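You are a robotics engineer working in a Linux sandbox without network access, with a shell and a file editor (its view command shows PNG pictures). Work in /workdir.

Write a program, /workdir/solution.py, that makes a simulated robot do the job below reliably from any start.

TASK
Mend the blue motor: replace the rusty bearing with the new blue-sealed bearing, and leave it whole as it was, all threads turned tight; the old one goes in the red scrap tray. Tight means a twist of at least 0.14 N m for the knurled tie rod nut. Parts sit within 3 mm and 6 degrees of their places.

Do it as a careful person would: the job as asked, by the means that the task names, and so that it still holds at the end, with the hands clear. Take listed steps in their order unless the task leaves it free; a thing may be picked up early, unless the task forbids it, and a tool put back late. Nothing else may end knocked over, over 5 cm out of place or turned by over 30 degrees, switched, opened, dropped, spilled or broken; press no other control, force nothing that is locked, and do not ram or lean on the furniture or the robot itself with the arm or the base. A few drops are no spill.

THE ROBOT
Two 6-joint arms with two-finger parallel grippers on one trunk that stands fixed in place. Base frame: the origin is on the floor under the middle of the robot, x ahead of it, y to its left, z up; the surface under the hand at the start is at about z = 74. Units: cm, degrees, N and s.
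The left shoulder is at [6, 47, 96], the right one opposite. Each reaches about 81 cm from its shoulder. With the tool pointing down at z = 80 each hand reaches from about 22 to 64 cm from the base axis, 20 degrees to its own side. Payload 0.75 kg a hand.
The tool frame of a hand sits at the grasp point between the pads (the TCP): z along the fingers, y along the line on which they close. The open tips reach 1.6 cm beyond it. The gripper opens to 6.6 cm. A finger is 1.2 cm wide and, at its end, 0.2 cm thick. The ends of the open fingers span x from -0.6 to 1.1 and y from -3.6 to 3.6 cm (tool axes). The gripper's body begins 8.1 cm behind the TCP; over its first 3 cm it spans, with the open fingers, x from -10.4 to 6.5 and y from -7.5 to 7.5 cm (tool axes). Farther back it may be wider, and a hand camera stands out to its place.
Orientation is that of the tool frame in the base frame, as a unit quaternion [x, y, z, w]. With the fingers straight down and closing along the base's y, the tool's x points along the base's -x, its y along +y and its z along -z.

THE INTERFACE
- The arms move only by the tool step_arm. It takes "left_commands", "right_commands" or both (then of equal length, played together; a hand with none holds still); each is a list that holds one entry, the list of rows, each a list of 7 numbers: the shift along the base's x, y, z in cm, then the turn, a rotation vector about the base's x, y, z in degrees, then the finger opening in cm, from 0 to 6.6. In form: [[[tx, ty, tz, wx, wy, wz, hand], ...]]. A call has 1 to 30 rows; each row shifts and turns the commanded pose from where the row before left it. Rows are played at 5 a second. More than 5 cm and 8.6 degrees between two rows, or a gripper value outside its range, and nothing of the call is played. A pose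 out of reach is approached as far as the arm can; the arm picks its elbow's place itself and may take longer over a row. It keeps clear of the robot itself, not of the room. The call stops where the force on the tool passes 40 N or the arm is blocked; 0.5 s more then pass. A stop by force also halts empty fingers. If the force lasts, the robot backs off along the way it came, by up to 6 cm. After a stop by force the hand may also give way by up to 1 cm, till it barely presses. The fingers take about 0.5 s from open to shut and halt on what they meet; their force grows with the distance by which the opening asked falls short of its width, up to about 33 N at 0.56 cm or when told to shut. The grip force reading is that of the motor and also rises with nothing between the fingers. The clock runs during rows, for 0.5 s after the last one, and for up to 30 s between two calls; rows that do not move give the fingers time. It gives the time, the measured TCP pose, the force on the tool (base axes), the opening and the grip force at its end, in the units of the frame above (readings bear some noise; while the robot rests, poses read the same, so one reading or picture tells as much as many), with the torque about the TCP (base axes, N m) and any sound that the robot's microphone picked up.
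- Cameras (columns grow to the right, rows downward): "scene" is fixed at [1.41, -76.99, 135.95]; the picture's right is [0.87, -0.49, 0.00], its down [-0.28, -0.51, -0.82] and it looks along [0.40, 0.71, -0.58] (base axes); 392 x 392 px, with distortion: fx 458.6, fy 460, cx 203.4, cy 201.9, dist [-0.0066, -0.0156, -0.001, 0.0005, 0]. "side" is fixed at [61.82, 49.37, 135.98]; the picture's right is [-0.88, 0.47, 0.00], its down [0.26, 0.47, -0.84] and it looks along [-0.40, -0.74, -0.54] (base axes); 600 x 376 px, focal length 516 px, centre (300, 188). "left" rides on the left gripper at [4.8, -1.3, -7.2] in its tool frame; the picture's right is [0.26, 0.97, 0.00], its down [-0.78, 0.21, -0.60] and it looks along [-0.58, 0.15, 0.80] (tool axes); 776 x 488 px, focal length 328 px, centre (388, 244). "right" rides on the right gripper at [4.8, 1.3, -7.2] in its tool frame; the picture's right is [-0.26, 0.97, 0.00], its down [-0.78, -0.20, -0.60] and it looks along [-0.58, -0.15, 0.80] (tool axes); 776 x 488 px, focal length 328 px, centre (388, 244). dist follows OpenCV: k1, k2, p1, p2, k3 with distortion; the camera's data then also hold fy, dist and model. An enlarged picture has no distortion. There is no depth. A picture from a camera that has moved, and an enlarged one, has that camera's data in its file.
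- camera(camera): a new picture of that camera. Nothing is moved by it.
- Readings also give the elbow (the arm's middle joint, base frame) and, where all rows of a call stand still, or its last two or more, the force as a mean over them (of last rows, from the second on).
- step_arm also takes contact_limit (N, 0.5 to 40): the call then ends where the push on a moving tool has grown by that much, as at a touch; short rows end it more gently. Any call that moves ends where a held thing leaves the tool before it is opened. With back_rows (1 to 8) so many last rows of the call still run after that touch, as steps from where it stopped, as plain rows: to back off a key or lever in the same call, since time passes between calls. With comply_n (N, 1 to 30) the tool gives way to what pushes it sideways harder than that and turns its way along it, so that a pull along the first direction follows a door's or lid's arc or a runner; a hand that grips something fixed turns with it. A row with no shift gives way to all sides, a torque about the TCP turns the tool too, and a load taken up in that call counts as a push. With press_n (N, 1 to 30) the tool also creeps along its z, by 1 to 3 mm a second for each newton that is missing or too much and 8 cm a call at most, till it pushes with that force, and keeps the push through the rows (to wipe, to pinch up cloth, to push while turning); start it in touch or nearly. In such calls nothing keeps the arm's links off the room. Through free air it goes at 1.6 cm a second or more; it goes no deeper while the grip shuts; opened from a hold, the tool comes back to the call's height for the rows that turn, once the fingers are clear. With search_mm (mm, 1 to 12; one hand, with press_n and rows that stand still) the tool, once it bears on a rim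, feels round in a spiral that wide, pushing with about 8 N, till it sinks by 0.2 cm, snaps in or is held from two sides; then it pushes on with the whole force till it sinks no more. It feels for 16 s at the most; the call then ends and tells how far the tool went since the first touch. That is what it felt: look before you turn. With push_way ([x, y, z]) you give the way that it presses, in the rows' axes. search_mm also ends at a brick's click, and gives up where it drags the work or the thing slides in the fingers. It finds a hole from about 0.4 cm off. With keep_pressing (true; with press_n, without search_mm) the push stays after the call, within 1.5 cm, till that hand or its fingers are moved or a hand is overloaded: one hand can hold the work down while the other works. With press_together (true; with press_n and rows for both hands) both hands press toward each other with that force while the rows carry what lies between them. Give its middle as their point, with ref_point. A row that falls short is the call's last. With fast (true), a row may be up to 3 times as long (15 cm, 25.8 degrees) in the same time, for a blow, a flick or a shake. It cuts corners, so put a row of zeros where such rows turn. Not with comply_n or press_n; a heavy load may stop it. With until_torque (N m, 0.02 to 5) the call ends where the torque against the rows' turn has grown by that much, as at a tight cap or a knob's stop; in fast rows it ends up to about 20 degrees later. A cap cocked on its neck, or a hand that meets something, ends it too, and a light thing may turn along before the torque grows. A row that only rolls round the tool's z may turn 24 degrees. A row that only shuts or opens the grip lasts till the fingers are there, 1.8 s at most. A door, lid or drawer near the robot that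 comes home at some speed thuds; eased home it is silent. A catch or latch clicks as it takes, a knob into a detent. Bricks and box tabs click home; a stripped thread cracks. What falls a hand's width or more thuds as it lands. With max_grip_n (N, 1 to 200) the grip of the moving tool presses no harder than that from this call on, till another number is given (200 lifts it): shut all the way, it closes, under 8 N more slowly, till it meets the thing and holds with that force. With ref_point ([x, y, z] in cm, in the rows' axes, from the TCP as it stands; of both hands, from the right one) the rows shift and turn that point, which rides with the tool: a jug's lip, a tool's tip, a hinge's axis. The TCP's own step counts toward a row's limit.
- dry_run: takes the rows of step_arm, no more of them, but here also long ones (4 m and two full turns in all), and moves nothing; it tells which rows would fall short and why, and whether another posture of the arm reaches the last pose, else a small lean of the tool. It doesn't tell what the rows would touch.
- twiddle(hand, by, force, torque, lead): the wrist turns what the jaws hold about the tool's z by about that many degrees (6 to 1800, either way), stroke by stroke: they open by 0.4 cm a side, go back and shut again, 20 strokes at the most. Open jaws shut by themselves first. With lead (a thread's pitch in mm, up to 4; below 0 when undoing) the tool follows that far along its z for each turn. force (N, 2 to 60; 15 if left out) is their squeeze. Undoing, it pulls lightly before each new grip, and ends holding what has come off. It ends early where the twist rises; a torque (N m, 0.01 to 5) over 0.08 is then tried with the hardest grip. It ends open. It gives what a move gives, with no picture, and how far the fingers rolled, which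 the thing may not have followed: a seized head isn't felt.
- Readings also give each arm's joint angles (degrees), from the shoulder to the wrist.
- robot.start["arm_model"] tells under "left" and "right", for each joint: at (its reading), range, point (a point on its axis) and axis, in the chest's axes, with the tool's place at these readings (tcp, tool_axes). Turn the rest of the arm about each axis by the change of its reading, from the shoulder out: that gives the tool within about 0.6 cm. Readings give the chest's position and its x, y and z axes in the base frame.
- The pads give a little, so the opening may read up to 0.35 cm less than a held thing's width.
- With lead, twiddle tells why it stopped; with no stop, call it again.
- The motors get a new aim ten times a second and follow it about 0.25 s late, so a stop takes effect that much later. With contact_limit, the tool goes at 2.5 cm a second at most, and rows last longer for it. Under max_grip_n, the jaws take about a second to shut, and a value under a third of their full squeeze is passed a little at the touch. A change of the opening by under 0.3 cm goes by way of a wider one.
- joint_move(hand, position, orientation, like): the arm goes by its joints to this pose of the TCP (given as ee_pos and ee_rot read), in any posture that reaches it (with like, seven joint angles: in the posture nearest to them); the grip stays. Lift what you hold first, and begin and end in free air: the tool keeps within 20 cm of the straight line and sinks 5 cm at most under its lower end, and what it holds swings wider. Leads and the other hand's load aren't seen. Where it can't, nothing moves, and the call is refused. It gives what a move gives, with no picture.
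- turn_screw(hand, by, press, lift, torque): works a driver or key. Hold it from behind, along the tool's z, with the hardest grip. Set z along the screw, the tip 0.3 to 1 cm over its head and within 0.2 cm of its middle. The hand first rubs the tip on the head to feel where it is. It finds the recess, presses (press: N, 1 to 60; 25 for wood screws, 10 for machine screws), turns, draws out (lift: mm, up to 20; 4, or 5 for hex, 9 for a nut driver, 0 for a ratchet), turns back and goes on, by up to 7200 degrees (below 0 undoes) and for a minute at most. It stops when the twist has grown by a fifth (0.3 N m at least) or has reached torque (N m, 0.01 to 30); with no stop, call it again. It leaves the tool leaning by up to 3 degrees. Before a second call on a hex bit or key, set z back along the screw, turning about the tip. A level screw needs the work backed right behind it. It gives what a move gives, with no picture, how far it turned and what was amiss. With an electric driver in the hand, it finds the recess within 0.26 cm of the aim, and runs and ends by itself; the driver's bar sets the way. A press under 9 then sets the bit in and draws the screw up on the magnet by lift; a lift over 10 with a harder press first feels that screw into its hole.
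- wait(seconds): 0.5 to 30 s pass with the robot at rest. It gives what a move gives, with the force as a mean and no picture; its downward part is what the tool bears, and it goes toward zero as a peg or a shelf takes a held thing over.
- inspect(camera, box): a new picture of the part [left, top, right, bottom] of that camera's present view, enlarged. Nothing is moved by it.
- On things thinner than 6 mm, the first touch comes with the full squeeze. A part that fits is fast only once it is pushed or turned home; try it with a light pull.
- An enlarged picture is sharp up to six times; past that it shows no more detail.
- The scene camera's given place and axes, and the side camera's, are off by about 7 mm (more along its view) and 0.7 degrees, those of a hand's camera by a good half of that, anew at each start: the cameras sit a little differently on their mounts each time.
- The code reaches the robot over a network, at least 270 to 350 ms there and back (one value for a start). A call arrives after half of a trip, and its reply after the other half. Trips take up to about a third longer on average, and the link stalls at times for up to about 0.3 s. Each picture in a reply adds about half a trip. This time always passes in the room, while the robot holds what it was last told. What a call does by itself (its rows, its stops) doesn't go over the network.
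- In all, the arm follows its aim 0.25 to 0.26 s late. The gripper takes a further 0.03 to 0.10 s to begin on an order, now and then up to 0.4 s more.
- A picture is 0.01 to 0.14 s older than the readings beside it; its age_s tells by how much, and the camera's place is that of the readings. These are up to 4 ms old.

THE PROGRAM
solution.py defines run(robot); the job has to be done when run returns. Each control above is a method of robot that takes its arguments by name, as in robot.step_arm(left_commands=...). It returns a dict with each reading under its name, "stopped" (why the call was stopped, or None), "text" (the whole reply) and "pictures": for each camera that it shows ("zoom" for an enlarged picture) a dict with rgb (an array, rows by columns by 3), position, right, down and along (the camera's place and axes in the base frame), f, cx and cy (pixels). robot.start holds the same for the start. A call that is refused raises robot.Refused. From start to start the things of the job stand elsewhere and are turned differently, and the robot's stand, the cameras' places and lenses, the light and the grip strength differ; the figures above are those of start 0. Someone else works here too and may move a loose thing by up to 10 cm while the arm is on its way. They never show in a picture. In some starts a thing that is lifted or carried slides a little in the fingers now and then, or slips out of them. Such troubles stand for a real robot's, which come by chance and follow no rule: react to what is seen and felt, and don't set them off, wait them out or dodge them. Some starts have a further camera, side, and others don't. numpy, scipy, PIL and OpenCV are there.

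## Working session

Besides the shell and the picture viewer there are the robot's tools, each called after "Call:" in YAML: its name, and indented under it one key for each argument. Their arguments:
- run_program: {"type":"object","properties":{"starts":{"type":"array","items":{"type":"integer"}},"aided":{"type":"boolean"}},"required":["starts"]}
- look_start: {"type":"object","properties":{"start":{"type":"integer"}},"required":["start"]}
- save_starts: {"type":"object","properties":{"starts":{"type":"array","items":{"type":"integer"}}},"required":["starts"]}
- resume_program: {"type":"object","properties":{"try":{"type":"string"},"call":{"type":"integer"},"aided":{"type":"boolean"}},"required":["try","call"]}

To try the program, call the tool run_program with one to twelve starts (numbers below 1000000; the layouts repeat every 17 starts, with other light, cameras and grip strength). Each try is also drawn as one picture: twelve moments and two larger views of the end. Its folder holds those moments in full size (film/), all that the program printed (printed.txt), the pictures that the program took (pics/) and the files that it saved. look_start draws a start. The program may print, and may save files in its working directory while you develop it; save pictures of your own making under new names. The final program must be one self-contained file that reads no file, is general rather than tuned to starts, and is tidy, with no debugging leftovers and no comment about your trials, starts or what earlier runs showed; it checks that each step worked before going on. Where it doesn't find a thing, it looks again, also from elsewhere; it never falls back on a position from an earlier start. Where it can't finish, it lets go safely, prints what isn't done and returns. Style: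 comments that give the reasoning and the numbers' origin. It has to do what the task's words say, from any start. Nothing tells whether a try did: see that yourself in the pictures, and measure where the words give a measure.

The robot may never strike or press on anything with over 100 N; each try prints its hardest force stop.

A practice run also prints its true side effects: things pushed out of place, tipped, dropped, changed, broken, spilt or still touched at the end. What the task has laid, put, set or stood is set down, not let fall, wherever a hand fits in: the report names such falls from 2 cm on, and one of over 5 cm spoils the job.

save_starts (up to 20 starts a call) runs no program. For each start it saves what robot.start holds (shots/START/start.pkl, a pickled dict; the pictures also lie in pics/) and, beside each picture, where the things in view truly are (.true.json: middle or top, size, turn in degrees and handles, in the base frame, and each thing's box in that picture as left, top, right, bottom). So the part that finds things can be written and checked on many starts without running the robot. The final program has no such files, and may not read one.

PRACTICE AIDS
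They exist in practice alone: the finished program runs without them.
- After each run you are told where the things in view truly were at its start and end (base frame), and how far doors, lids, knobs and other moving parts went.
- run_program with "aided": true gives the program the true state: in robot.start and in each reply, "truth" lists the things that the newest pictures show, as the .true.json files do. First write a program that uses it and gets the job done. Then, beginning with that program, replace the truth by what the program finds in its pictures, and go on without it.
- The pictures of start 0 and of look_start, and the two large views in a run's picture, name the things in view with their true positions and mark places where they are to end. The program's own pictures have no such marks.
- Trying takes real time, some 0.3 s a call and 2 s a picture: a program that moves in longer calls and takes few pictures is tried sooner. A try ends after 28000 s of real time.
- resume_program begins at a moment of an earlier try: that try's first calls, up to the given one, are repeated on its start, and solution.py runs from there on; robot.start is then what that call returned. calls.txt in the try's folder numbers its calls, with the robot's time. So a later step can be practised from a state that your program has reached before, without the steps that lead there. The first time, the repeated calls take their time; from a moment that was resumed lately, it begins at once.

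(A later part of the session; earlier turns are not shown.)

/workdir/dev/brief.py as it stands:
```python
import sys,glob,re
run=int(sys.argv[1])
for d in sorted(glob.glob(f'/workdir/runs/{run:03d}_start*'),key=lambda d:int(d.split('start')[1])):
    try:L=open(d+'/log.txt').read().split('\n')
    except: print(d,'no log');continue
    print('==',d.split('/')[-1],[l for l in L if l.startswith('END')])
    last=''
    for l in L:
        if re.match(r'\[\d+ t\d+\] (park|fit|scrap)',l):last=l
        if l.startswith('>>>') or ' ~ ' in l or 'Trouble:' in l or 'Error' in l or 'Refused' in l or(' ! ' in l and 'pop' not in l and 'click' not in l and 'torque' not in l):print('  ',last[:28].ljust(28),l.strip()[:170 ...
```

Call:
run_program:
  starts: [0,1,2,3,4,5,6,7,9,10,12,14]
  aided: true

```text
start 0: the program ran to its end; ended at 1034 s after 512 calls; force stops 0; side effects: none; picture: runs/021_start0/film.png
truly, at the start (base frame, cm): blue-sealed bearing middle [46.6, -11.8, 74.5], turned -38.0 degrees; end shield middle [37.0, 0.0, 85.0], turned -90.0 degrees; cream fan middle [37.0, 0.0, 88.3], turned -90.0 degrees; blue fan cowl middle [37.0, 0.0, 87.5], turned -90.0 degrees; scrap top [32.5, -24.0, 74.4], turned 73.0 degrees; red scrap tray middle [32.5, -24.0, 75.5], turned 73.0 degrees; leaflet middle [64.3, -22.3, 87.3], turned -95.0 degrees
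truly, at the end (base frame, cm): blue-sealed bearing middle [37.0, 0.0, 84.9], turned -109.0 degrees; end shield middle [37.0, 0.0, 85.0], turned -90.0 degrees; knurled tie rod nut middle [37.0, 4.5, 86.0], turned -102.0 degrees; knurled tie rod nut middle [37.0, -4.5, 85.6], turned -63.0 degrees; cream fan middle [33.0, 18.0, 75.3], turned 12.0 degrees; blue fan cowl middle [47.2, 16.0, 77.9], turned -64.0 degrees; rusty bearing middle [32.8, -24.0, 74.9], turned -111.0 degrees; scrap top [32.6, -24.0, 74.4], turned 73.0 degrees; red scrap tray middle [32.6, -24.0, 75.5], turned 73.0 degrees; leaflet middle [64.3, -22.3, 87.3], turned -95.0 degrees
nut: the nut is 0.33 cm off its seat
nut: the left arm stays 1.0 cm off its aim
nut: the fingers lost the nut
nut: the left arm stays 1.1 cm off its aim
nut: the left arm stays 1.1 cm off its aim
nut: the left arm stays 1.2 cm off its aim
CRASH in run
    Job(robot).work()
    ~~~~~~~~~~~~~~~^^
  File "solution.py", line 1222, in work
    self.persist(self.fit, part)
    ~~~~~~~~~~~~^^^^^^^^^^^^^^^^
  File "solution.py", line 1194, in persist
    raise Trouble(f"giving up at the {part.shape.name}")
<run_path>.Trouble: giving up at the nut

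start 1: the program ran to its end; ended at 551 s after 270 calls; force stops 0; side effects: none; picture: runs/021_start1/film.png
truly, at the start (base frame, cm): blue-sealed bearing middle [41.8, -0.6, 74.5], turned 129.0 degrees; knurled tie rod nut middle [42.0, 19.5, 85.6], turned -90.0 degrees; knurled tie rod nut middle [42.0, 10.5, 85.6], turned -90.0 degrees; cream fan middle [42.0, 15.0, 88.3], turned -90.0 degrees; blue fan cowl middle [42.0, 15.0, 87.5], turned -90.0 degrees; scrap top [35.5, -13.6, 74.4], turned -121.0 degrees; red scrap tray middle [35.5, -13.6, 75.5], turned -121.0 degrees
truly, at the end (base frame, cm): blue-sealed bearing middle [41.8, -0.6, 74.5], turned 129.0 degrees; end shield middle [23.8, 19.9, 75.0], turned 153.0 degrees; knurled tie rod nut middle [44.5, 51.5, 75.1], turned 108.0 degrees; knurled tie rod nut middle [19.6, 19.8, 75.7], turned 164.0 degrees; cream fan middle [54.5, 29.2, 75.3], turned -61.0 degrees; blue fan cowl middle [32.4, 31.1, 77.9], turned -73.0 degrees; rusty bearing middle [42.0, 15.0, 84.9], turned -89.0 degrees; scrap top [35.5, -13.6, 74.4], turned -121.0 degrees; red scrap tray middle [35.5, -13.6, 75.5], turned -121.0 degrees
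nut: the left arm was stopped: stopped in row 1 (left hand): the held thing left the tool; the commanded pose is now the measured one
nut: the left arm was stopped: stopped in row 5 (left hand): the held thing left the tool; the commanded pose is now the measured one
end shield: the fingers shut to 1.2 cm, not on the end shield
rusty bearing: the fingers shut to 1.2 cm, not on the rusty bearing
rusty bearing: the fingers shut to 1.1 cm, not on the rusty bearing
rusty bearing: the fingers shut to 1.1 cm, not on the rusty bearing
rusty bearing: the fingers shut to 1.2 cm, not on the rusty bearing
rusty bearing: the fingers shut to 1.2 cm, not on the rusty bearing
rusty bearing: the fingers shut to 1.2 cm, not on the rusty bearing
CRASH ob(robot).work()
    ~~~~~~~~~~~~~~~^^
  File "solution.py", line 1219, in work
    self.persist(self.scrap, old)
    ~~~~~~~~~~~~^^^^^^^^^^^^^^^^^
  File "solution.py", line 1194, in persist
    raise Trouble(f"giving up at the {part.shape.name}")
<run_path>.Trouble: giving up at the rusty bearing

start 2: the program ran to its end; ended at 1321 s after 689 calls; force stops 2, the hardest at 40 N; side effects: mo fan is still touched; picture: runs/021_start2/film.png
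truly, at the start (base frame, cm): blue-sealed bearing middle [38.3, 0.1, 74.5], turned 3.0 degrees; end shield middle [37.0, 15.0, 85.0], turned -90.0 degrees; knurled tie rod nut middle [37.0, 19.5, 85.6], turned -90.0 degrees; knurled tie rod nut middle [37.0, 10.5, 85.6], turned -90.0 degrees; cream fan middle [37.0, 15.0, 88.3], turned -90.0 degrees; blue fan cowl middle [37.0, 15.0, 87.5], turned -90.0 degrees; scrap top [33.8, -16.3, 74.4], turned -65.0 degrees; red scrap tray middle [33.8, -16.3, 75.5], turned -65.0 degrees
truly, at the end (base frame, cm): blue-sealed bearing middle [37.0, 15.0, 84.9], turned 108.0 degrees; end shield middle [37.0, 15.0, 85.0], turned -90.0 degrees; knurled tie rod nut middle [37.0, 19.5, 85.6], turned 15.0 degrees; knurled tie rod nut middle [37.0, 10.5, 85.6], turned -82.0 degrees; cream fan middle [33.7, 31.7, 75.9], turned -57.0 degrees; blue fan cowl middle [47.3, 31.0, 77.9], turned -59.0 degrees; rusty bearing middle [33.0, -15.9, 74.9], turned -175.0 degrees; scrap top [33.8, -16.3, 74.4], turned -65.0 degrees; red scrap tray middle [33.8, -16.3, 75.5], turned -65.0 degrees
fan: the left arm stays 1.4 cm off its aim
fan: the left arm stays 1.7 cm off its aim
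fan: the left arm stays 1.5 cm off its aim
fan: the left arm stays 1.5 cm off its aim
fan: the left arm stays 1.3 cm off its aim
fan: the left arm stays 1.4 cm off its aim
CRASH in run
    Job(robot).work()
    ~~~~~~~~~~~~~~~^^
  File "solution.py", line 1222, in work
    self.persist(self.fit, part)
    ~~~~~~~~~~~~^^^^^^^^^^^^^^^^
  File "solution.py", line 1194, in persist
    raise Trouble(f"giving up at the {part.shape.name}")
<run_path>.Trouble: giving up at the fan

start 3: the program ran to its end; ended at 959 s after 444 calls; force stops 0; side effects: none; picture: runs/021_start3/film.png
truly, at the start (base frame, cm): blue-sealed bearing middle [28.6, -4.4, 74.5], turned -165.0 degrees; cream fan middle [42.0, 0.0, 88.3], turned -90.0 degrees; blue fan cowl middle [42.0, 0.0, 87.5], turned -90.0 degrees; scrap top [32.2, -21.1, 74.4], turned -104.0 degrees; red scrap tray middle [32.2, -21.1, 75.5], turned -104.0 degrees
truly, at the end (base frame, cm): blue-sealed bearing middle [28.6, -4.4, 74.5], turned -165.0 degrees; end shield middle [26.0, 8.0, 75.0], turned -91.0 degrees; knurled tie rod nut middle [48.3, -17.0, 75.0], turned -108.0 degrees; cream fan middle [50.2, 18.3, 75.3], turned -106.0 degrees; blue fan cowl middle [36.3, 18.0, 77.9], turned -79.0 degrees; rusty bearing middle [42.0, 0.0, 84.9], turned -86.0 degrees; scrap top [32.2, -21.1, 74.4], turned -104.0 degrees; red scrap tray middle [32.2, -21.1, 75.5], turned -104.0 degrees
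end shield: the left arm was stopped: stopped in row 12 (left hand): the held thing left the tool; the commanded pose is now the measured one
rusty bearing: the rusty bearing is nowhere to be seen
rusty bearing: the rusty bearing is nowhere to be seen
rusty bearing: the rusty bearing is nowhere to be seen
rusty bearing: the rusty bearing is nowhere to be seen
rusty bearing: the rusty bearing is nowhere to be seen
rusty bearing: the rusty bearing is nowhere to be seen
CRASH ob(robot).work()
    ~~~~~~~~~~~~~~~^^
  File "solution.py", line 1219, in work
    self.persist(self.scrap, old)
    ~~~~~~~~~~~~^^^^^^^^^^^^^^^^^
  File "solution.py", line 1194, in persist
    raise Trouble(f"giving up at the {part.shape.name}")
<run_path>.Trouble: giving up at the rusty bearing

start 4: the program ran to its end; ended at 1629 s after 984 calls; force stops 0; side effects: mo nut1 is still touched; picture: runs/021_start4/film.png
truly, at the start (base frame, cm): blue-sealed bearing middle [36.7, -2.2, 74.5], turned -157.0 degrees; cream fan middle [47.0, 10.0, 88.3], turned -90.0 degrees; blue fan cowl middle [47.0, 10.0, 87.5], turned -90.0 degrees; scrap top [50.3, -20.9, 74.4], turned -116.0 degrees; red scrap tray middle [50.3, -20.9, 75.5], turned -116.0 degrees
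truly, at the end (base frame, cm): blue-sealed bearing middle [47.0, 10.0, 84.9], turned 140.0 degrees; end shield middle [47.0, 10.1, 85.0], turned -89.0 degrees; knurled tie rod nut middle [29.1, 14.2, 75.0], turned -137.0 degrees; knurled tie rod nut middle [46.5, 6.1, 121.1], turned -20.0 degrees; cream fan middle [51.1, 27.9, 75.3], turned -39.0 degrees; blue fan cowl middle [37.1, 25.8, 77.9], turned -69.0 degrees; rusty bearing middle [50.4, -20.9, 74.9], turned -174.0 degrees; scrap top [50.3, -20.8, 74.4], turned -116.0 degrees; red scrap tray middle [50.3, -20.8, 75.5], turned -116.0 degrees
nut: the left arm stays 1.2 cm off its aim
nut: the left arm doesn't reach there
nut: the left arm stays 1.0 cm off its aim
nut: the left arm doesn't reach there
nut: the left arm stays 1.0 cm off its aim
nut: the left arm doesn't reach there
CRASH in run
    Job(robot).work()
    ~~~~~~~~~~~~~~~^^
  File "solution.py", line 1222, in work
    self.persist(self.fit, part)
    ~~~~~~~~~~~~^^^^^^^^^^^^^^^^
  File "solution.py", line 1194, in persist
    raise Trouble(f"giving up at the {part.shape.name}")
<run_path>.Trouble: giving up at the nut

start 5: the program ran to its end; ended at 1038 s after 496 calls; force stops 0; side effects: none; picture: runs/021_start5/film.png
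truly, at the start (base frame, cm): blue-sealed bearing middle [30.8, -3.1, 74.5], turned 103.0 degrees; end shield middle [37.0, 10.0, 85.0], turned -90.0 degrees; knurled tie rod nut middle [37.0, 14.5, 85.6], turned -90.0 degrees; knurled tie rod nut middle [37.0, 5.5, 85.6], turned -90.0 degrees; cream fan middle [37.0, 10.0, 88.3], turned -90.0 degrees; blue fan cowl middle [37.0, 10.0, 87.5], turned -90.0 degrees; scrap top [33.7, -24.9, 74.4], turned -69.0 degrees; red scrap tray middle [33.7, -24.9, 75.5], turned -69.0 degrees; leaflet middle [65.5, -3.4, 87.3], turned -80.0 degrees
truly, at the end (base frame, cm): blue-sealed bearing middle [37.0, 10.0, 84.9], turned 85.0 degrees; end shield middle [37.0, 10.0, 85.0], turned -90.0 degrees; knurled tie rod nut middle [50.7, 21.5, 75.0], turned 0.0 degrees; cream fan middle [40.7, 27.5, 75.3], turned -76.0 degrees; blue fan cowl middle [26.7, 25.7, 77.9], turned -90.0 degrees; rusty bearing middle [32.9, -25.3, 74.9], turned -123.0 degrees; scrap top [33.8, -24.7, 74.4], turned -69.0 degrees; red scrap tray middle [33.8, -24.7, 75.5], turned -69.0 degrees
nut: the left arm stays 1.1 cm off its aim
nut: the nut is nowhere to be seen
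nut: the nut is nowhere to be seen
nut: the nut is nowhere to be seen
nut: the nut is nowhere to be seen
nut: the nut is nowhere to be seen
CRASH in run
    Job(robot).work()
    ~~~~~~~~~~~~~~~^^
  File "solution.py", line 1222, in work
    self.persist(self.fit, part)
    ~~~~~~~~~~~~^^^^^^^^^^^^^^^^
  File "solution.py", line 1194, in persist
    raise Trouble(f"giving up at the {part.shape.name}")
<run_path>.Trouble: giving up at the nut

start 6: the program ran to its end; ended at 1168 s after 550 calls; force stops 0; side effects: none; picture: runs/021_start6/film.png
truly, at the start (base frame, cm): blue-sealed bearing middle [34.1, -11.3, 74.5], turned 104.0 degrees; knurled tie rod nut middle [42.0, 5.5, 85.6], turned -90.0 degrees; cream fan middle [42.0, 10.0, 88.3], turned -90.0 degrees; blue fan cowl middle [42.0, 10.0, 87.5], turned -90.0 degrees; scrap top [40.6, -24.7, 74.4], turned -94.0 degrees; red scrap tray middle [40.6, -24.7, 75.5], turned -94.0 degrees; leaflet middle [63.4, -10.4, 87.3], turned -87.0 degrees
truly, at the end (base frame, cm): blue-sealed bearing middle [42.0, 10.0, 84.9], turned 121.0 degrees; end shield middle [42.0, 9.9, 85.0], turned -90.0 degrees; knurled tie rod nut middle [28.0, 21.9, 75.0], turned -177.0 degrees; knurled tie rod nut middle [42.0, 5.5, 85.6], turned -3.0 degrees; cream fan middle [38.0, 27.8, 75.3], turned -61.0 degrees; blue fan cowl middle [52.0, 25.7, 77.9], turned -76.0 degrees; rusty bearing middle [40.4, -24.3, 74.9], turned -162.0 degrees; scrap top [40.7, -24.6, 74.4], turned -94.0 degrees; red scrap tray middle [40.7, -24.6, 75.5], turned -94.0 degrees; leaflet middle [63.4, -10.4, 87.3], turned -87.0 degrees
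nut: the left arm stays 1.3 cm off its aim
nut: the nut is nowhere to be seen
nut: the nut is nowhere to be seen
nut: the nut is nowhere to be seen
nut: the nut is nowhere to be seen
nut: the nut is nowhere to be seen
CRASH in run
    Job(robot).work()
    ~~~~~~~~~~~~~~~^^
  File "solution.py", line 1222, in work
    self.persist(self.fit, part)
    ~~~~~~~~~~~~^^^^^^^^^^^^^^^^
  File "solution.py", line 1194, in persist
    raise Trouble(f"giving up at the {part.shape.name}")
<run_path>.Trouble: giving up at the nut

start 7: the program ran to its end; ended at 868 s after 420 calls; force stops 0; side effects: none; picture: runs/021_start7/film.png
truly, at the start (base frame, cm): blue-sealed bearing middle [44.3, -5.2, 74.5], turned 143.0 degrees; end shield middle [37.0, 10.0, 85.0], turned -90.0 degrees; knurled tie rod nut middle [37.0, 14.5, 85.6], turned -90.0 degrees; knurled tie rod nut middle [37.0, 5.5, 85.6], turned -90.0 degrees; cream fan middle [37.0, 10.0, 88.3], turned -90.0 degrees; blue fan cowl middle [37.0, 10.0, 87.5], turned -90.0 degrees; scrap top [39.4, -21.9, 74.4], turned -124.0 degrees; red scrap tray middle [39.4, -21.9, 75.5], turned -124.0 degrees; leaflet middle [62.5, -17.4, 87.3], turned -98.0 degrees
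truly, at the end (base frame, cm): blue-sealed bearing middle [44.3, -5.2, 74.5], turned 143.0 degrees; knurled tie rod nut middle [41.0, 28.0, 75.0], turned -46.0 degrees; cream fan middle [51.0, 22.2, 75.3], turned -77.0 degrees; blue fan cowl middle [27.2, 26.1, 77.9], turned -92.0 degrees; rusty bearing middle [37.0, 10.0, 84.9], turned -89.0 degrees; scrap top [39.4, -21.9, 74.4], turned -124.0 degrees; red scrap tray middle [39.4, -21.9, 75.5], turned -124.0 degrees; leaflet middle [62.5, -17.4, 87.3], turned -98.0 degrees
rusty bearing: the rusty bearing is nowhere to be seen
rusty bearing: the rusty bearing is nowhere to be seen
rusty bearing: the rusty bearing is nowhere to be seen
rusty bearing: the rusty bearing is nowhere to be seen
rusty bearing: the rusty bearing is nowhere to be seen
rusty bearing: the rusty bearing is nowhere to be seen
CRASH ob(robot).work()
    ~~~~~~~~~~~~~~~^^
  File "solution.py", line 1219, in work
    self.persist(self.scrap, old)
    ~~~~~~~~~~~~^^^^^^^^^^^^^^^^^
  File "solution.py", line 1194, in persist
    raise Trouble(f"giving up at the {part.shape.name}")
<run_path>.Trouble: giving up at the rusty bearing

start 9: the program ran to its end; ended at 347 s after 153 calls; force stops 1, the hardest at 52 N; side effects: none; picture: runs/021_start9/film.png
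truly, at the start (base frame, cm): blue-sealed bearing middle [43.5, -6.8, 74.5], turned 105.0 degrees; cream fan middle [47.0, 10.0, 88.3], turned -90.0 degrees; blue fan cowl middle [47.0, 10.0, 87.5], turned -90.0 degrees; scrap top [31.6, -17.0, 74.4], turned -102.0 degrees; red scrap tray middle [31.6, -17.0, 75.5], turned -102.0 degrees; red bus ring middle [35.0, 96.0, 76.8], turned -90.0 degrees; blue bus ring middle [51.0, 96.0, 76.8], turned -90.0 degrees
truly, at the end (base frame, cm): blue-sealed bearing middle [43.5, -6.8, 74.5], turned 105.0 degrees; end shield middle [47.0, 10.1, 85.0], turned -91.0 degrees; knurled tie rod nut middle [29.0, 13.9, 75.0], turned -133.0 degrees; knurled tie rod nut middle [47.0, 5.5, 86.0], turned -109.0 degrees; cream fan middle [50.9, 28.1, 75.3], turned -74.0 degrees; blue fan cowl middle [37.2, 26.3, 77.9], turned -75.0 degrees; scrap top [31.6, -17.0, 74.4], turned -102.0 degrees; leaflet middle [69.3, -11.2, 87.3], turned -86.0 degrees; red scrap tray middle [31.6, -17.0, 75.5], turned -102.0 degrees
nut: the left arm was stopped: stopped in row 6 (left hand): the held thing left the tool; the commanded pose is now the measured one
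nut: the left arm stays 1.0 cm off its aim
nut: the left arm stays 6.9 cm off its aim
nut: the left arm stays 6.5 cm off its aim
nut: the left arm was stopped: stopped in row 7 (left hand): the force on the tool passed its limit at 52 N (the readings are from after the stop); the commanded pose is now the measured one
nut: the left arm stays 1.4 cm off its aim
CRASH in run
    Job(robot).work()
    ~~~~~~~~~~~~~~~^^
  File "solution.py", line 1215, in work
    self.persist(self.park, nut)
    ~~~~~~~~~~~~^^^^^^^^^^^^^^^^
  File "solution.py", line 1194, in persist
    raise Trouble(f"giving up at the {part.shape.name}")
<run_path>.Trouble: giving up at the nut

start 10: the program ran to its end; ended at 1415 s after 768 calls; force stops 0; side effects: mo shield is still touched; picture: runs/021_start10/film.png
truly, at the start (base frame, cm): blue-sealed bearing middle [29.2, 12.2, 74.5], turned -115.0 degrees; end shield middle [42.0, 5.0, 85.0], turned -90.0 degrees; knurled tie rod nut middle [42.0, 0.5, 85.6], turned -90.0 degrees; cream fan middle [42.0, 5.0, 88.3], turned -90.0 degrees; blue fan cowl middle [42.0, 5.0, 87.5], turned -90.0 degrees; scrap top [36.8, -26.5, 74.4], turned -123.0 degrees; red scrap tray middle [36.8, -26.5, 75.5], turned -123.0 degrees
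truly, at the end (base frame, cm): blue-sealed bearing middle [42.0, 5.0, 84.9], turned -145.0 degrees; end shield middle [23.7, 12.3, 75.0], turned -159.0 degrees; cream fan middle [34.0, 21.0, 75.3], turned -45.0 degrees; blue fan cowl middle [47.9, 22.9, 77.9], turned -75.0 degrees; rusty bearing middle [36.6, -25.8, 74.9], turned -119.0 degrees; scrap top [36.9, -26.3, 74.4], turned -124.0 degrees; red scrap tray middle [36.9, -26.3, 75.5], turned -124.0 degrees
end shield: the end shield doesn't go on
end shield: the end shield doesn't go on
end shield: the left arm stays 3.8 cm off its aim
end shield: the left arm stays 1.2 cm off its aim
end shield: the left arm stays 1.2 cm off its aim
end shield: the left arm stays 1.6 cm off its aim
CRASH     Job(robot).work()
    ~~~~~~~~~~~~~~~^^
  File "solution.py", line 1222, in work
    self.persist(self.fit, part)
    ~~~~~~~~~~~~^^^^^^^^^^^^^^^^
  File "solution.py", line 1194, in persist
    raise Trouble(f"giving up at the {part.shape.name}")
<run_path>.Trouble: giving up at the end shield

start 12: the program ran to its end; ended at 1121 s after 573 calls; force stops 0; side effects: none; picture: runs/021_start12/film.png
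truly, at the start (base frame, cm): blue-sealed bearing middle [57.5, 11.8, 74.5], turned 58.0 degrees; cream fan middle [42.0, 5.0, 88.3], turned -90.0 degrees; blue fan cowl middle [42.0, 5.0, 87.5], turned -90.0 degrees; scrap top [32.0, -25.2, 74.4], turned -99.0 degrees; red scrap tray middle [32.0, -25.2, 75.5], turned -99.0 degrees
truly, at the end (base frame, cm): blue-sealed bearing middle [42.0, 5.0, 84.9], turned 90.0 degrees; end shield middle [42.0, 5.0, 85.0], turned -90.0 degrees; knurled tie rod nut middle [41.6, 30.9, 75.0], turned -76.0 degrees; knurled tie rod nut middle [42.0, 0.5, 86.1], turned 149.0 degrees; cream fan middle [49.9, 21.0, 75.3], turned -77.0 degrees; blue fan cowl middle [31.8, 21.1, 77.9], turned -93.0 degrees; rusty bearing middle [31.5, -25.0, 74.9], turned -101.0 degrees; scrap top [32.2, -25.1, 74.4], turned -99.0 degrees; red scrap tray middle [32.2, -25.1, 75.5], turned -99.0 degrees
nut: the left arm stays 1.0 cm off its aim
nut: the nut is nowhere to be seen
nut: the nut is nowhere to be seen
nut: the nut is nowhere to be seen
nut: the nut is nowhere to be seen
nut: the nut is nowhere to be seen
CRASH in run
    Job(robot).work()
    ~~~~~~~~~~~~~~~^^
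  File "solution.py", line 1222, in work
    self.persist(self.fit, part)
    ~~~~~~~~~~~~^^^^^^^^^^^^^^^^
  File "solution.py", line 1194, in persist
    raise Trouble(f"giving up at the {part.shape.name}")
<run_path>.Trouble: giving up at the nut

start 14: the program ran to its end; ended at 1658 s after 915 calls; force stops 0; side effects: none; picture: runs/021_start14/film.png
truly, at the start (base frame, cm): blue-sealed bearing middle [24.0, 21.0, 74.5], turned -1.0 degrees; end shield middle [37.0, 15.0, 85.0], turned -90.0 degrees; knurled tie rod nut middle [37.0, 10.5, 85.6], turned -90.0 degrees; cream fan middle [37.0, 15.0, 88.3], turned -90.0 degrees; blue fan cowl middle [37.0, 15.0, 87.5], turned -90.0 degrees; scrap top [33.1, -8.4, 74.4], turned 162.0 degrees; red scrap tray middle [33.1, -8.4, 75.5], turned 162.0 degrees; leaflet middle [64.2, -11.3, 87.3], turned -75.0 degrees
truly, at the end (base frame, cm): blue-sealed bearing middle [37.0, 15.0, 84.9], turned 137.0 degrees; end shield middle [37.0, 15.0, 85.0], turned -90.0 degrees; knurled tie rod nut middle [40.0, 30.1, 75.1], turned 45.0 degrees; knurled tie rod nut middle [37.0, 10.5, 85.6], turned 77.0 degrees; cream fan middle [33.0, 33.1, 75.3], turned -63.0 degrees; blue fan cowl middle [47.6, 32.0, 77.9], turned -65.0 degrees; rusty bearing middle [33.5, -7.1, 74.9], turned 169.0 degrees; scrap top [33.1, -8.1, 74.4], turned 163.0 degrees; red scrap tray middle [33.1, -8.1, 75.5], turned 163.0 degrees
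new bearing: the open motor isn't seen
nut: the nut isn't seen on the motor
nut: the nut isn't seen on the motor
nut: the nut is nowhere to be seen
nut: the nut is nowhere to be seen
nut: the nut is nowhere to be seen
nut: the nut is nowhere to be seen
CRASH in run
    Job(robot).work()
    ~~~~~~~~~~~~~~~^^
  File "solution.py", line 1222, in work
    self.persist(self.fit, part)
    ~~~~~~~~~~~~^^^^^^^^^^^^^^^^
  File "solution.py", line 1194, in persist
    raise Trouble(f"giving up at the {part.shape.name}")
<run_path>.Trouble: giving up at the nut
```

```bash
cd /workdir; python3 dev/brief.py 21 | cut -c1-200 | grep -v "nowhere to be seen" | head -120
```

```text
== 021_start0 ['END t 1034.0 calls 512 pics 50 cpu 33']
   [255 t567] fit [nut]         ! 319 stopped in row 6 (right hand): the held thing left the tool; the commanded pose is now the measured one []
   [369 t785] fit [nut]         ~ 454 knurled tie rod nut moved [37.  -4.5 85.6] -> [37.   4.5 86. ] tilt 0
   [369 t785] fit [nut]         ~ 454 knurled tie rod nut moved [37.   4.5 86. ] -> [37.  -4.5 85.6] tilt 0
   [369 t785] fit [nut]         ~ 455 knurled tie rod nut moved [37.  -4.5 85.6] -> [37.   4.5 86. ] tilt 0
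   [369 t785] fit [nut]         ~ 455 knurled tie rod nut moved [37.   4.5 86. ] -> [37.  -4.5 85.6] tilt 0
   [369 t785] fit [nut]         >>> nut: the nut is 0.33 cm off its seat T[37.0, 4.5, 86.0] y-102.0 t0
   [369 t785] fit [nut]         ~ 456 knurled tie rod nut moved [37.  -4.5 85.6] -> [37.   4.5 86. ] tilt 0
   [369 t785] fit [nut]         ~ 456 knurled tie rod nut moved [37.   4.5 86. ] -> [37.  -4.5 85.6] tilt 0
   [369 t785] fit [nut]         ~ 457 knurled tie rod nut moved [37.  -4.5 85.6] -> [37.   4.5 86. ] tilt 0
   [369 t785] fit [nut]         ~ 457 knurled tie rod nut moved [37.   4.5 86. ] -> [37.  -4.5 85.6] tilt 0
   [457 t933] fit [nut]         ~ 458 knurled tie rod nut moved [37.  -4.5 85.6] -> [37.   4.5 86. ] tilt 0
   [457 t933] fit [nut]         ~ 458 knurled tie rod nut moved [37.   4.5 86. ] -> [37.  -4.5 85.6] tilt 0
   [457 t933] fit [nut]         ~ 459 knurled tie rod nut moved [37.  -4.5 85.6] -> [37.   4.5 86. ] tilt 0
   [457 t933] fit [nut]         ~ 459 knurled tie rod nut moved [37.   4.5 86. ] -> [37.  -4.5 85.6] tilt 0
   [457 t933] fit [nut]         ~ 460 knurled tie rod nut moved [37.  -4.5 85.6] -> [37.   4.5 86. ] tilt 0
   [457 t933] fit [nut]         ~ 460 knurled tie rod nut moved [37.   4.5 86. ] -> [37.  -4.5 85.6] tilt 0
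   [457 t933] fit [nut]         ~ 461 knurled tie rod nut moved [37.  -4.5 85.6] -> [37.   4.5 86. ] tilt 0
   [457 t933] fit [nut]         ~ 461 knurled tie rod nut moved [37.   4.5 86. ] -> [37.  -4.5 85.6] tilt 0
   [457 t933] fit [nut]         ~ 462 knurled tie rod nut moved [37.  -4.5 85.6] -> [37.   4.5 86. ] tilt 0
   [457 t933] fit [nut]         ~ 462 knurled tie rod nut moved [37.   4.5 86. ] -> [37.  -4.5 85.6] tilt 0
   [457 t933] fit [nut]         >>> nut: the left arm stays 1.0 cm off its aim T[37.0, 4.5, 86.0] y-102.0 t0
   [457 t933] fit [nut]         ~ 463 knurled tie rod nut moved [37.  -4.5 85.6] -> [37.   4.5 86. ] tilt 0
   [457 t933] fit [nut]         ~ 463 knurled tie rod nut moved [37.   4.5 86. ] -> [37.  -4.5 85.6] tilt 0
   [457 t933] fit [nut]         ~ 464 knurled tie rod nut moved [37.  -4.5 85.6] -> [37.   4.5 86. ] tilt 0
   [457 t933] fit [nut]         ~ 464 knurled tie rod nut moved [37.   4.5 86. ] -> [37.  -4.5 85.6] tilt 0
   [464 t945] fit [nut]         ~ 465 knurled tie rod nut moved [37.  -4.5 85.6] -> [37.   4.5 86. ] tilt 0
   [464 t945] fit [nut]         ~ 465 knurled tie rod nut moved [37.   4.5 86. ] -> [37.  -4.5 85.6] tilt 0
   [464 t945] fit [nut]         ~ 466 knurled tie rod nut moved [37.  -4.5 85.6] -> [37.   4.5 86. ] tilt 0
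   [464 t945] fit [nut]         ~ 466 knurled tie rod nut moved [37.   4.5 86. ] -> [37.  -4.5 85.6] tilt 0
   [464 t945] fit [nut]         ~ 467 knurled tie rod nut moved [37.  -4.5 85.6] -> [37.   4.5 86. ] tilt 0
   [464 t945] fit [nut]         ~ 467 knurled tie rod nut moved [37.   4.5 86. ] -> [37.  -4.5 85.6] tilt 0
   [464 t945] fit [nut]         ~ 468 knurled tie rod nut moved [37.  -4.5 85.6] -> [37.   4.5 86. ] tilt 0
   [464 t945] fit [nut]         ~ 468 knurled tie rod nut moved [37.   4.5 86. ] -> [37.  -4.5 85.6] tilt 0
   [464 t945] fit [nut]         ~ 469 knurled tie rod nut moved [37.  -4.5 85.6] -> [37.   4.5 86. ] tilt 0
   [464 t945] fit [nut]         ~ 469 knurled tie rod nut moved [37.   4.5 86. ] -> [37.  -4.5 85.6] tilt 0
   [464 t945] fit [nut]         ~ 470 knurled tie rod nut moved [37.  -4.5 85.6] -> [37.   4.5 86. ] tilt 0
   [464 t945] fit [nut]         ~ 470 knurled tie rod nut moved [37.   4.5 86. ] -> [37.  -4.5 85.6] tilt 0
   [464 t945] fit [nut]         ~ 471 knurled tie rod nut moved [37.  -4.5 85.6] -> [37.   4.5 86. ] tilt 0
   [464 t945] fit [nut]         ~ 471 knurled tie rod nut moved [37.   4.5 86. ] -> [37.  -4.5 85.6] tilt 0
   [464 t945] fit [nut]         ~ 472 knurled tie rod nut moved [37.  -4.5 85.6] -> [37.   4.5 86. ] tilt 0
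   [464 t945] fit [nut]         ~ 472 knurled tie rod nut moved [37.   4.5 86. ] -> [37.  -4.5 85.6] tilt 0
   [464 t945] fit [nut]         ~ 473 knurled tie rod nut moved [37.  -4.5 85.6] -> [37.   4.5 86. ] tilt 0
   [464 t945] fit [nut]         ~ 473 knurled tie rod nut moved [37.   4.5 86. ] -> [37.  -4.5 85.6] tilt 0
   [464 t945] fit [nut]         ~ 474 knurled tie rod nut moved [37.  -4.5 85.6] -> [37.   4.5 86. ] tilt 0
   [464 t945] fit [nut]         ~ 474 knurled tie rod nut moved [37.   4.5 86. ] -> [37.  -4.5 85.6] tilt 0
   [464 t945] fit [nut]         ~ 475 knurled tie rod nut moved [37.  -4.5 85.6] -> [37.   4.5 86. ] tilt 0
   [464 t945] fit [nut]         ~ 475 knurled tie rod nut moved [37.   4.5 86. ] -> [37.  -4.5 85.6] tilt 0
   [464 t945] fit [nut]         ~ 476 knurled tie rod nut moved [37.  -4.5 85.6] -> [37.   4.5 86. ] tilt 0
   [464 t945] fit [nut]         ~ 476 knurled tie rod nut moved [37.   4.5 86. ] -> [37.  -4.5 85.6] tilt 0
   [464 t945] fit [nut]         ~ 477 knurled tie rod nut moved [37.  -4.5 85.6] -> [37.   4.5 86. ] tilt 0
   [464 t945] fit [nut]         ~ 477 knurled tie rod nut moved [37.   4.5 86. ] -> [37.  -4.5 85.6] tilt 0
   [464 t945] fit [nut]         ~ 478 knurled tie rod nut moved [37.  -4.5 85.6] -> [37.   4.5 86. ] tilt 0
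   [464 t945] fit [nut]         ~ 478 knurled tie rod nut moved [37.   4.5 86. ] -> [37.  -4.5 85.6] tilt 0
   [464 t945] fit [nut]         ~ 479 knurled tie rod nut moved [37.  -4.5 85.6] -> [37.   4.5 86. ] tilt 0
   [464 t945] fit [nut]         ~ 479 knurled tie rod nut moved [37.   4.5 86. ] -> [37.  -4.5 85.6] tilt 0
   [464 t945] fit [nut]         ~ 480 knurled tie rod nut moved [37.  -4.5 85.6] -> [37.   4.5 86. ] tilt 0
   [464 t945] fit [nut]         ~ 480 knurled tie rod nut moved [37.   4.5 86. ] -> [37.  -4.5 85.6] tilt 0
   [464 t945] fit [nut]         ~ 481 knurled tie rod nut moved [37.  -4.5 85.6] -> [37.   4.5 86. ] tilt 0
   [464 t945] fit [nut]         ~ 481 knurled tie rod nut moved [37.   4.5 86. ] -> [37.  -4.5 85.6] tilt 0
   [464 t945] fit [nut]         >>> nut: the fingers lost the nut T[37.0, 4.5, 86.0] y-102.0 t0
   [464 t945] fit [nut]         ~ 482 knurled tie rod nut moved [37.  -4.5 85.6] -> [37.   4.5 86. ] tilt 0
   [464 t945] fit [nut]         ~ 482 knurled tie rod nut moved [37.   4.5 86. ] -> [37.  -4.5 85.6] tilt 0
   [464 t945] fit [nut]         ~ 483 knurled tie rod nut moved [37.  -4.5 85.6] -> [37.   4.5 86. ] tilt 0
   [464 t945] fit [nut]         ~ 483 knurled tie rod nut moved [37.   4.5 86. ] -> [37.  -4.5 85.6] tilt 0
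   [483 t981] fit [nut]         ~ 484 knurled tie rod nut moved [37.  -4.5 85.6] -> [37.   4.5 86. ] tilt 0
   [483 t981] fit [nut]         ~ 484 knurled tie rod nut moved [37.   4.5 86. ] -> [37.  -4.5 85.6] tilt 0
   [483 t981] fit [nut]         ~ 485 knurled tie rod nut moved [37.  -4.5 85.6] -> [37.   4.5 86. ] tilt 0
   [483 t981] fit [nut]         ~ 485 knurled tie rod nut moved [37.   4.5 86. ] -> [37.  -4.5 85.6] tilt 0
   [483 t981] fit [nut]         ~ 486 knurled tie rod nut moved [37.  -4.5 85.6] -> [37.   4.5 86. ] tilt 0
   [483 t981] fit [nut]         ~ 486 knurled tie rod nut moved [37.   4.5 86. ] -> [37.  -4.5 85.6] tilt 0
   [483 t981] fit [nut]         ~ 487 knurled tie rod nut moved [37.  -4.5 85.6] -> [37.   4.5 86. ] tilt 0
   [483 t981] fit [nut]         ~ 487 knurled tie rod nut moved [37.   4.5 86. ] -> [37.  -4.5 85.6] tilt 0
   [483 t981] fit [nut]         ~ 488 knurled tie rod nut moved [37.  -4.5 85.6] -> [37.   4.5 86. ] tilt 0
   [483 t981] fit [nut]         ~ 488 knurled tie rod nut moved [37.   4.5 86. ] -> [37.  -4.5 85.6] tilt 0
   [483 t981] fit [nut]         ~ 489 knurled tie rod nut moved [37.  -4.5 85.6] -> [37.   4.5 86. ] tilt 0
   [483 t981] fit [nut]         ~ 489 knurled tie rod nut moved [37.   4.5 86. ] -> [37.  -4.5 85.6] tilt 0
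   [483 t981] fit [nut]         ~ 490 knurled tie rod nut moved [37.  -4.5 85.6] -> [37.   4.5 86. ] tilt 0
   [483 t981] fit [nut]         ~ 490 knurled tie rod nut moved [37.   4.5 86. ] -> [37.  -4.5 85.6] tilt 0
   [483 t981] fit [nut]         ~ 491 knurled tie rod nut moved [37.  -4.5 85.6] -> [37.   4.5 86. ] tilt 0
   [483 t981] fit [nut]         ~ 491 knurled tie rod nut moved [37.   4.5 86. ] -> [37.  -4.5 85.6] tilt 0
   [483 t981] fit [nut]         ~ 492 knurled tie rod nut moved [37.  -4.5 85.6] -> [37.   4.5 86. ] tilt 0
   [483 t981] fit [nut]         ~ 492 knurled tie rod nut moved [37.   4.5 86. ] -> [37.  -4.5 85.6] tilt 0
   [483 t981] fit [nut]         ~ 493 knurled tie rod nut moved [37.  -4.5 85.6] -> [37.   4.5 86. ] tilt 0
   [483 t981] fit [nut]         ~ 493 knurled tie rod nut moved [37.   4.5 86. ] -> [37.  -4.5 85.6] tilt 0
   [483 t981] fit [nut]         ~ 494 knurled tie rod nut moved [37.  -4.5 85.6] -> [37.   4.5 86. ] tilt 0
   [483 t981] fit [nut]         ~ 494 knurled tie rod nut moved [37.   4.5 86. ] -> [37.  -4.5 85.6] tilt 0
   [483 t981] fit [nut]         ~ 495 knurled tie rod nut moved [37.  -4.5 85.6] -> [37.   4.5 86. ] tilt 0
   [483 t981] fit [nut]         ~ 495 knurled tie rod nut moved [37.   4.5 86. ] -> [37.  -4.5 85.6] tilt 0
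   [483 t981] fit [nut]         ~ 496 knurled tie rod nut moved [37.  -4.5 85.6] -> [37.   4.5 86. ] tilt 0
   [483 t981] fit [nut]         ~ 496 knurled tie rod nut moved [37.   4.5 86. ] -> [37.  -4.5 85.6] tilt 0
   [483 t981] fit [nut]         ~ 497 knurled tie rod nut moved [37.  -4.5 85.6] -> [37.   4.5 86. ] tilt 0
   [483 t981] fit [nut]         ~ 497 knurled tie rod nut moved [37.   4.5 86. ] -> [37.  -4.5 85.6] tilt 0
   [483 t981] fit [nut]         ~ 498 knurled tie rod nut moved [37.  -4.5 85.6] -> [37.   4.5 86. ] tilt 0
   [483 t981] fit [nut]         ~ 498 knurled tie rod nut moved [37.   4.5 86. ] -> [37.  -4.5 85.6] tilt 0
   [483 t981] fit [nut]         ~ 499 knurled tie rod nut moved [37.  -4.5 85.6] -> [37.   4.5 86. ] tilt 0
   [483 t981] fit [nut]         ~ 499 knurled tie rod nut moved [37.   4.5 86. ] -> [37.  -4.5 85.6] tilt 0
   [483 t981] fit [nut]         >>> nut: the left arm stays 1.1 cm off its aim T[37.0, 4.5, 86.0] y-102.0 t0
   [483 t981] fit [nut]         ~ 500 knurled tie rod nut moved [37.  -4.5 85.6] -> [37.   4.5 86. ] tilt 0
   [483 t981] fit [nut]         ~ 500 knurled tie rod nut moved [37.   4.5 86. ] -> [37.  -4.5 85.6] tilt 0
   [483 t981] fit [nut]         ~ 501 knurled tie rod nut moved [37.  -4.5 85.6] -> [37.   4.5 86. ] tilt 0
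   [483 t981] fit [nut]         ~ 501 knurled tie rod nut moved [37.   4.5 86. ] -> [37.  -4.5 85.6] tilt 0
   [501 t1014] fit [nut]        ~ 502 knurled tie rod nut moved [37.  -4.5 85.6] -> [37.   4.5 86. ] tilt 0
   [501 t1014] fit [nut]        ~ 502 knurled tie rod nut moved [37.   4.5 86. ] -> [37.  -4.5 85.6] tilt 0
   [501 t1014] fit [nut]        ~ 503 knurled tie rod nut moved [37.  -4.5 85.6] -> [37.   4.5 86. ] tilt 0
   [501 t1014] fit [nut]        ~ 503 knurled tie rod nut moved [37.   4.5 86. ] -> [37.  -4.5 85.6] tilt 0
   [501 t1014] fit [nut]        ~ 504 knurled tie rod nut moved [37.  -4.5 85.6] -> [37.   4.5 86. ] tilt 0
   [501 t1014] fit [nut]        ~ 504 knurled tie rod nut moved [37.   4.5 86. ] -> [37.  -4.5 85.6] tilt 0
   [501 t1014] fit [nut]        ~ 505 knurled tie rod nut moved [37.  -4.5 85.6] -> [37.   4.5 86. ] tilt 0
   [501 t1014] fit [nut]        ~ 505 knurled tie rod nut moved [37.   4.5 86. ] -> [37.  -4.5 85.6] tilt 0
   [501 t1014] fit [nut]        ~ 506 knurled tie rod nut moved [37.  -4.5 85.6] -> [37.   4.5 86. ] tilt 0
   [501 t1014] fit [nut]        ~ 506 knurled tie rod nut moved [37.   4.5 86. ] -> [37.  -4.5 85.6] tilt 0
   [501 t1014] fit [nut]        ~ 507 knurled tie rod nut moved [37.  -4.5 85.6] -> [37.   4.5 86. ] tilt 0
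   [501 t1014] fit [nut]        ~ 507 knurled tie rod nut moved [37.   4.5 86. ] -> [37.  -4.5 85.6] tilt 0
   [501 t1014] fit [nut]        >>> nut: the left arm stays 1.1 cm off its aim T[37.0, 4.5, 86.0] y-102.0 t0
   [501 t1014] fit [nut]        ~ 508 knurled tie rod nut moved [37.  -4.5 85.6] -> [37.   4.5 86. ] tilt 0
   [501 t1014] fit [nut]        ~ 508 knurled tie rod nut moved [37.   4.5 86. ] -> [37.  -4.5 85.6] tilt 0
   [501 t1014] fit [nut]        ~ 509 knurled tie rod nut moved [37.  -4.5 85.6] -> [37.   4.5 86. ] tilt 0
   [501 t1014] fit [nut]        ~ 509 knurled tie rod nut moved [37.   4.5 86. ] -> [37.  -4.5 85.6] tilt 0
   [509 t1029] fit [nut]        ~ 510 knurled tie rod nut moved [37.  -4.5 85.6] -> [37.   4.5 86. ] tilt 0Traceback (most recent call last):
  File "/workdir/dev/brief.py", line 10, in <module>
    if l.startswith('>>>') or ' ~ ' in l or 'Trouble:' in l or 'Error' in l or 'Refused' in l or(' ! ' in l and 'pop' not in l and 'click' not in l and 'torque' not in l):print('  ',last[:28].ljust(28),l.strip()[:170])
                                                                                                                                                                           ~~~~~^^^^^^^^^^^^^^^^^^^^^^^^^^^^^^^^^^^^^^^^^^
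BrokenPipeError: [Errno 32] Broken pipe
```

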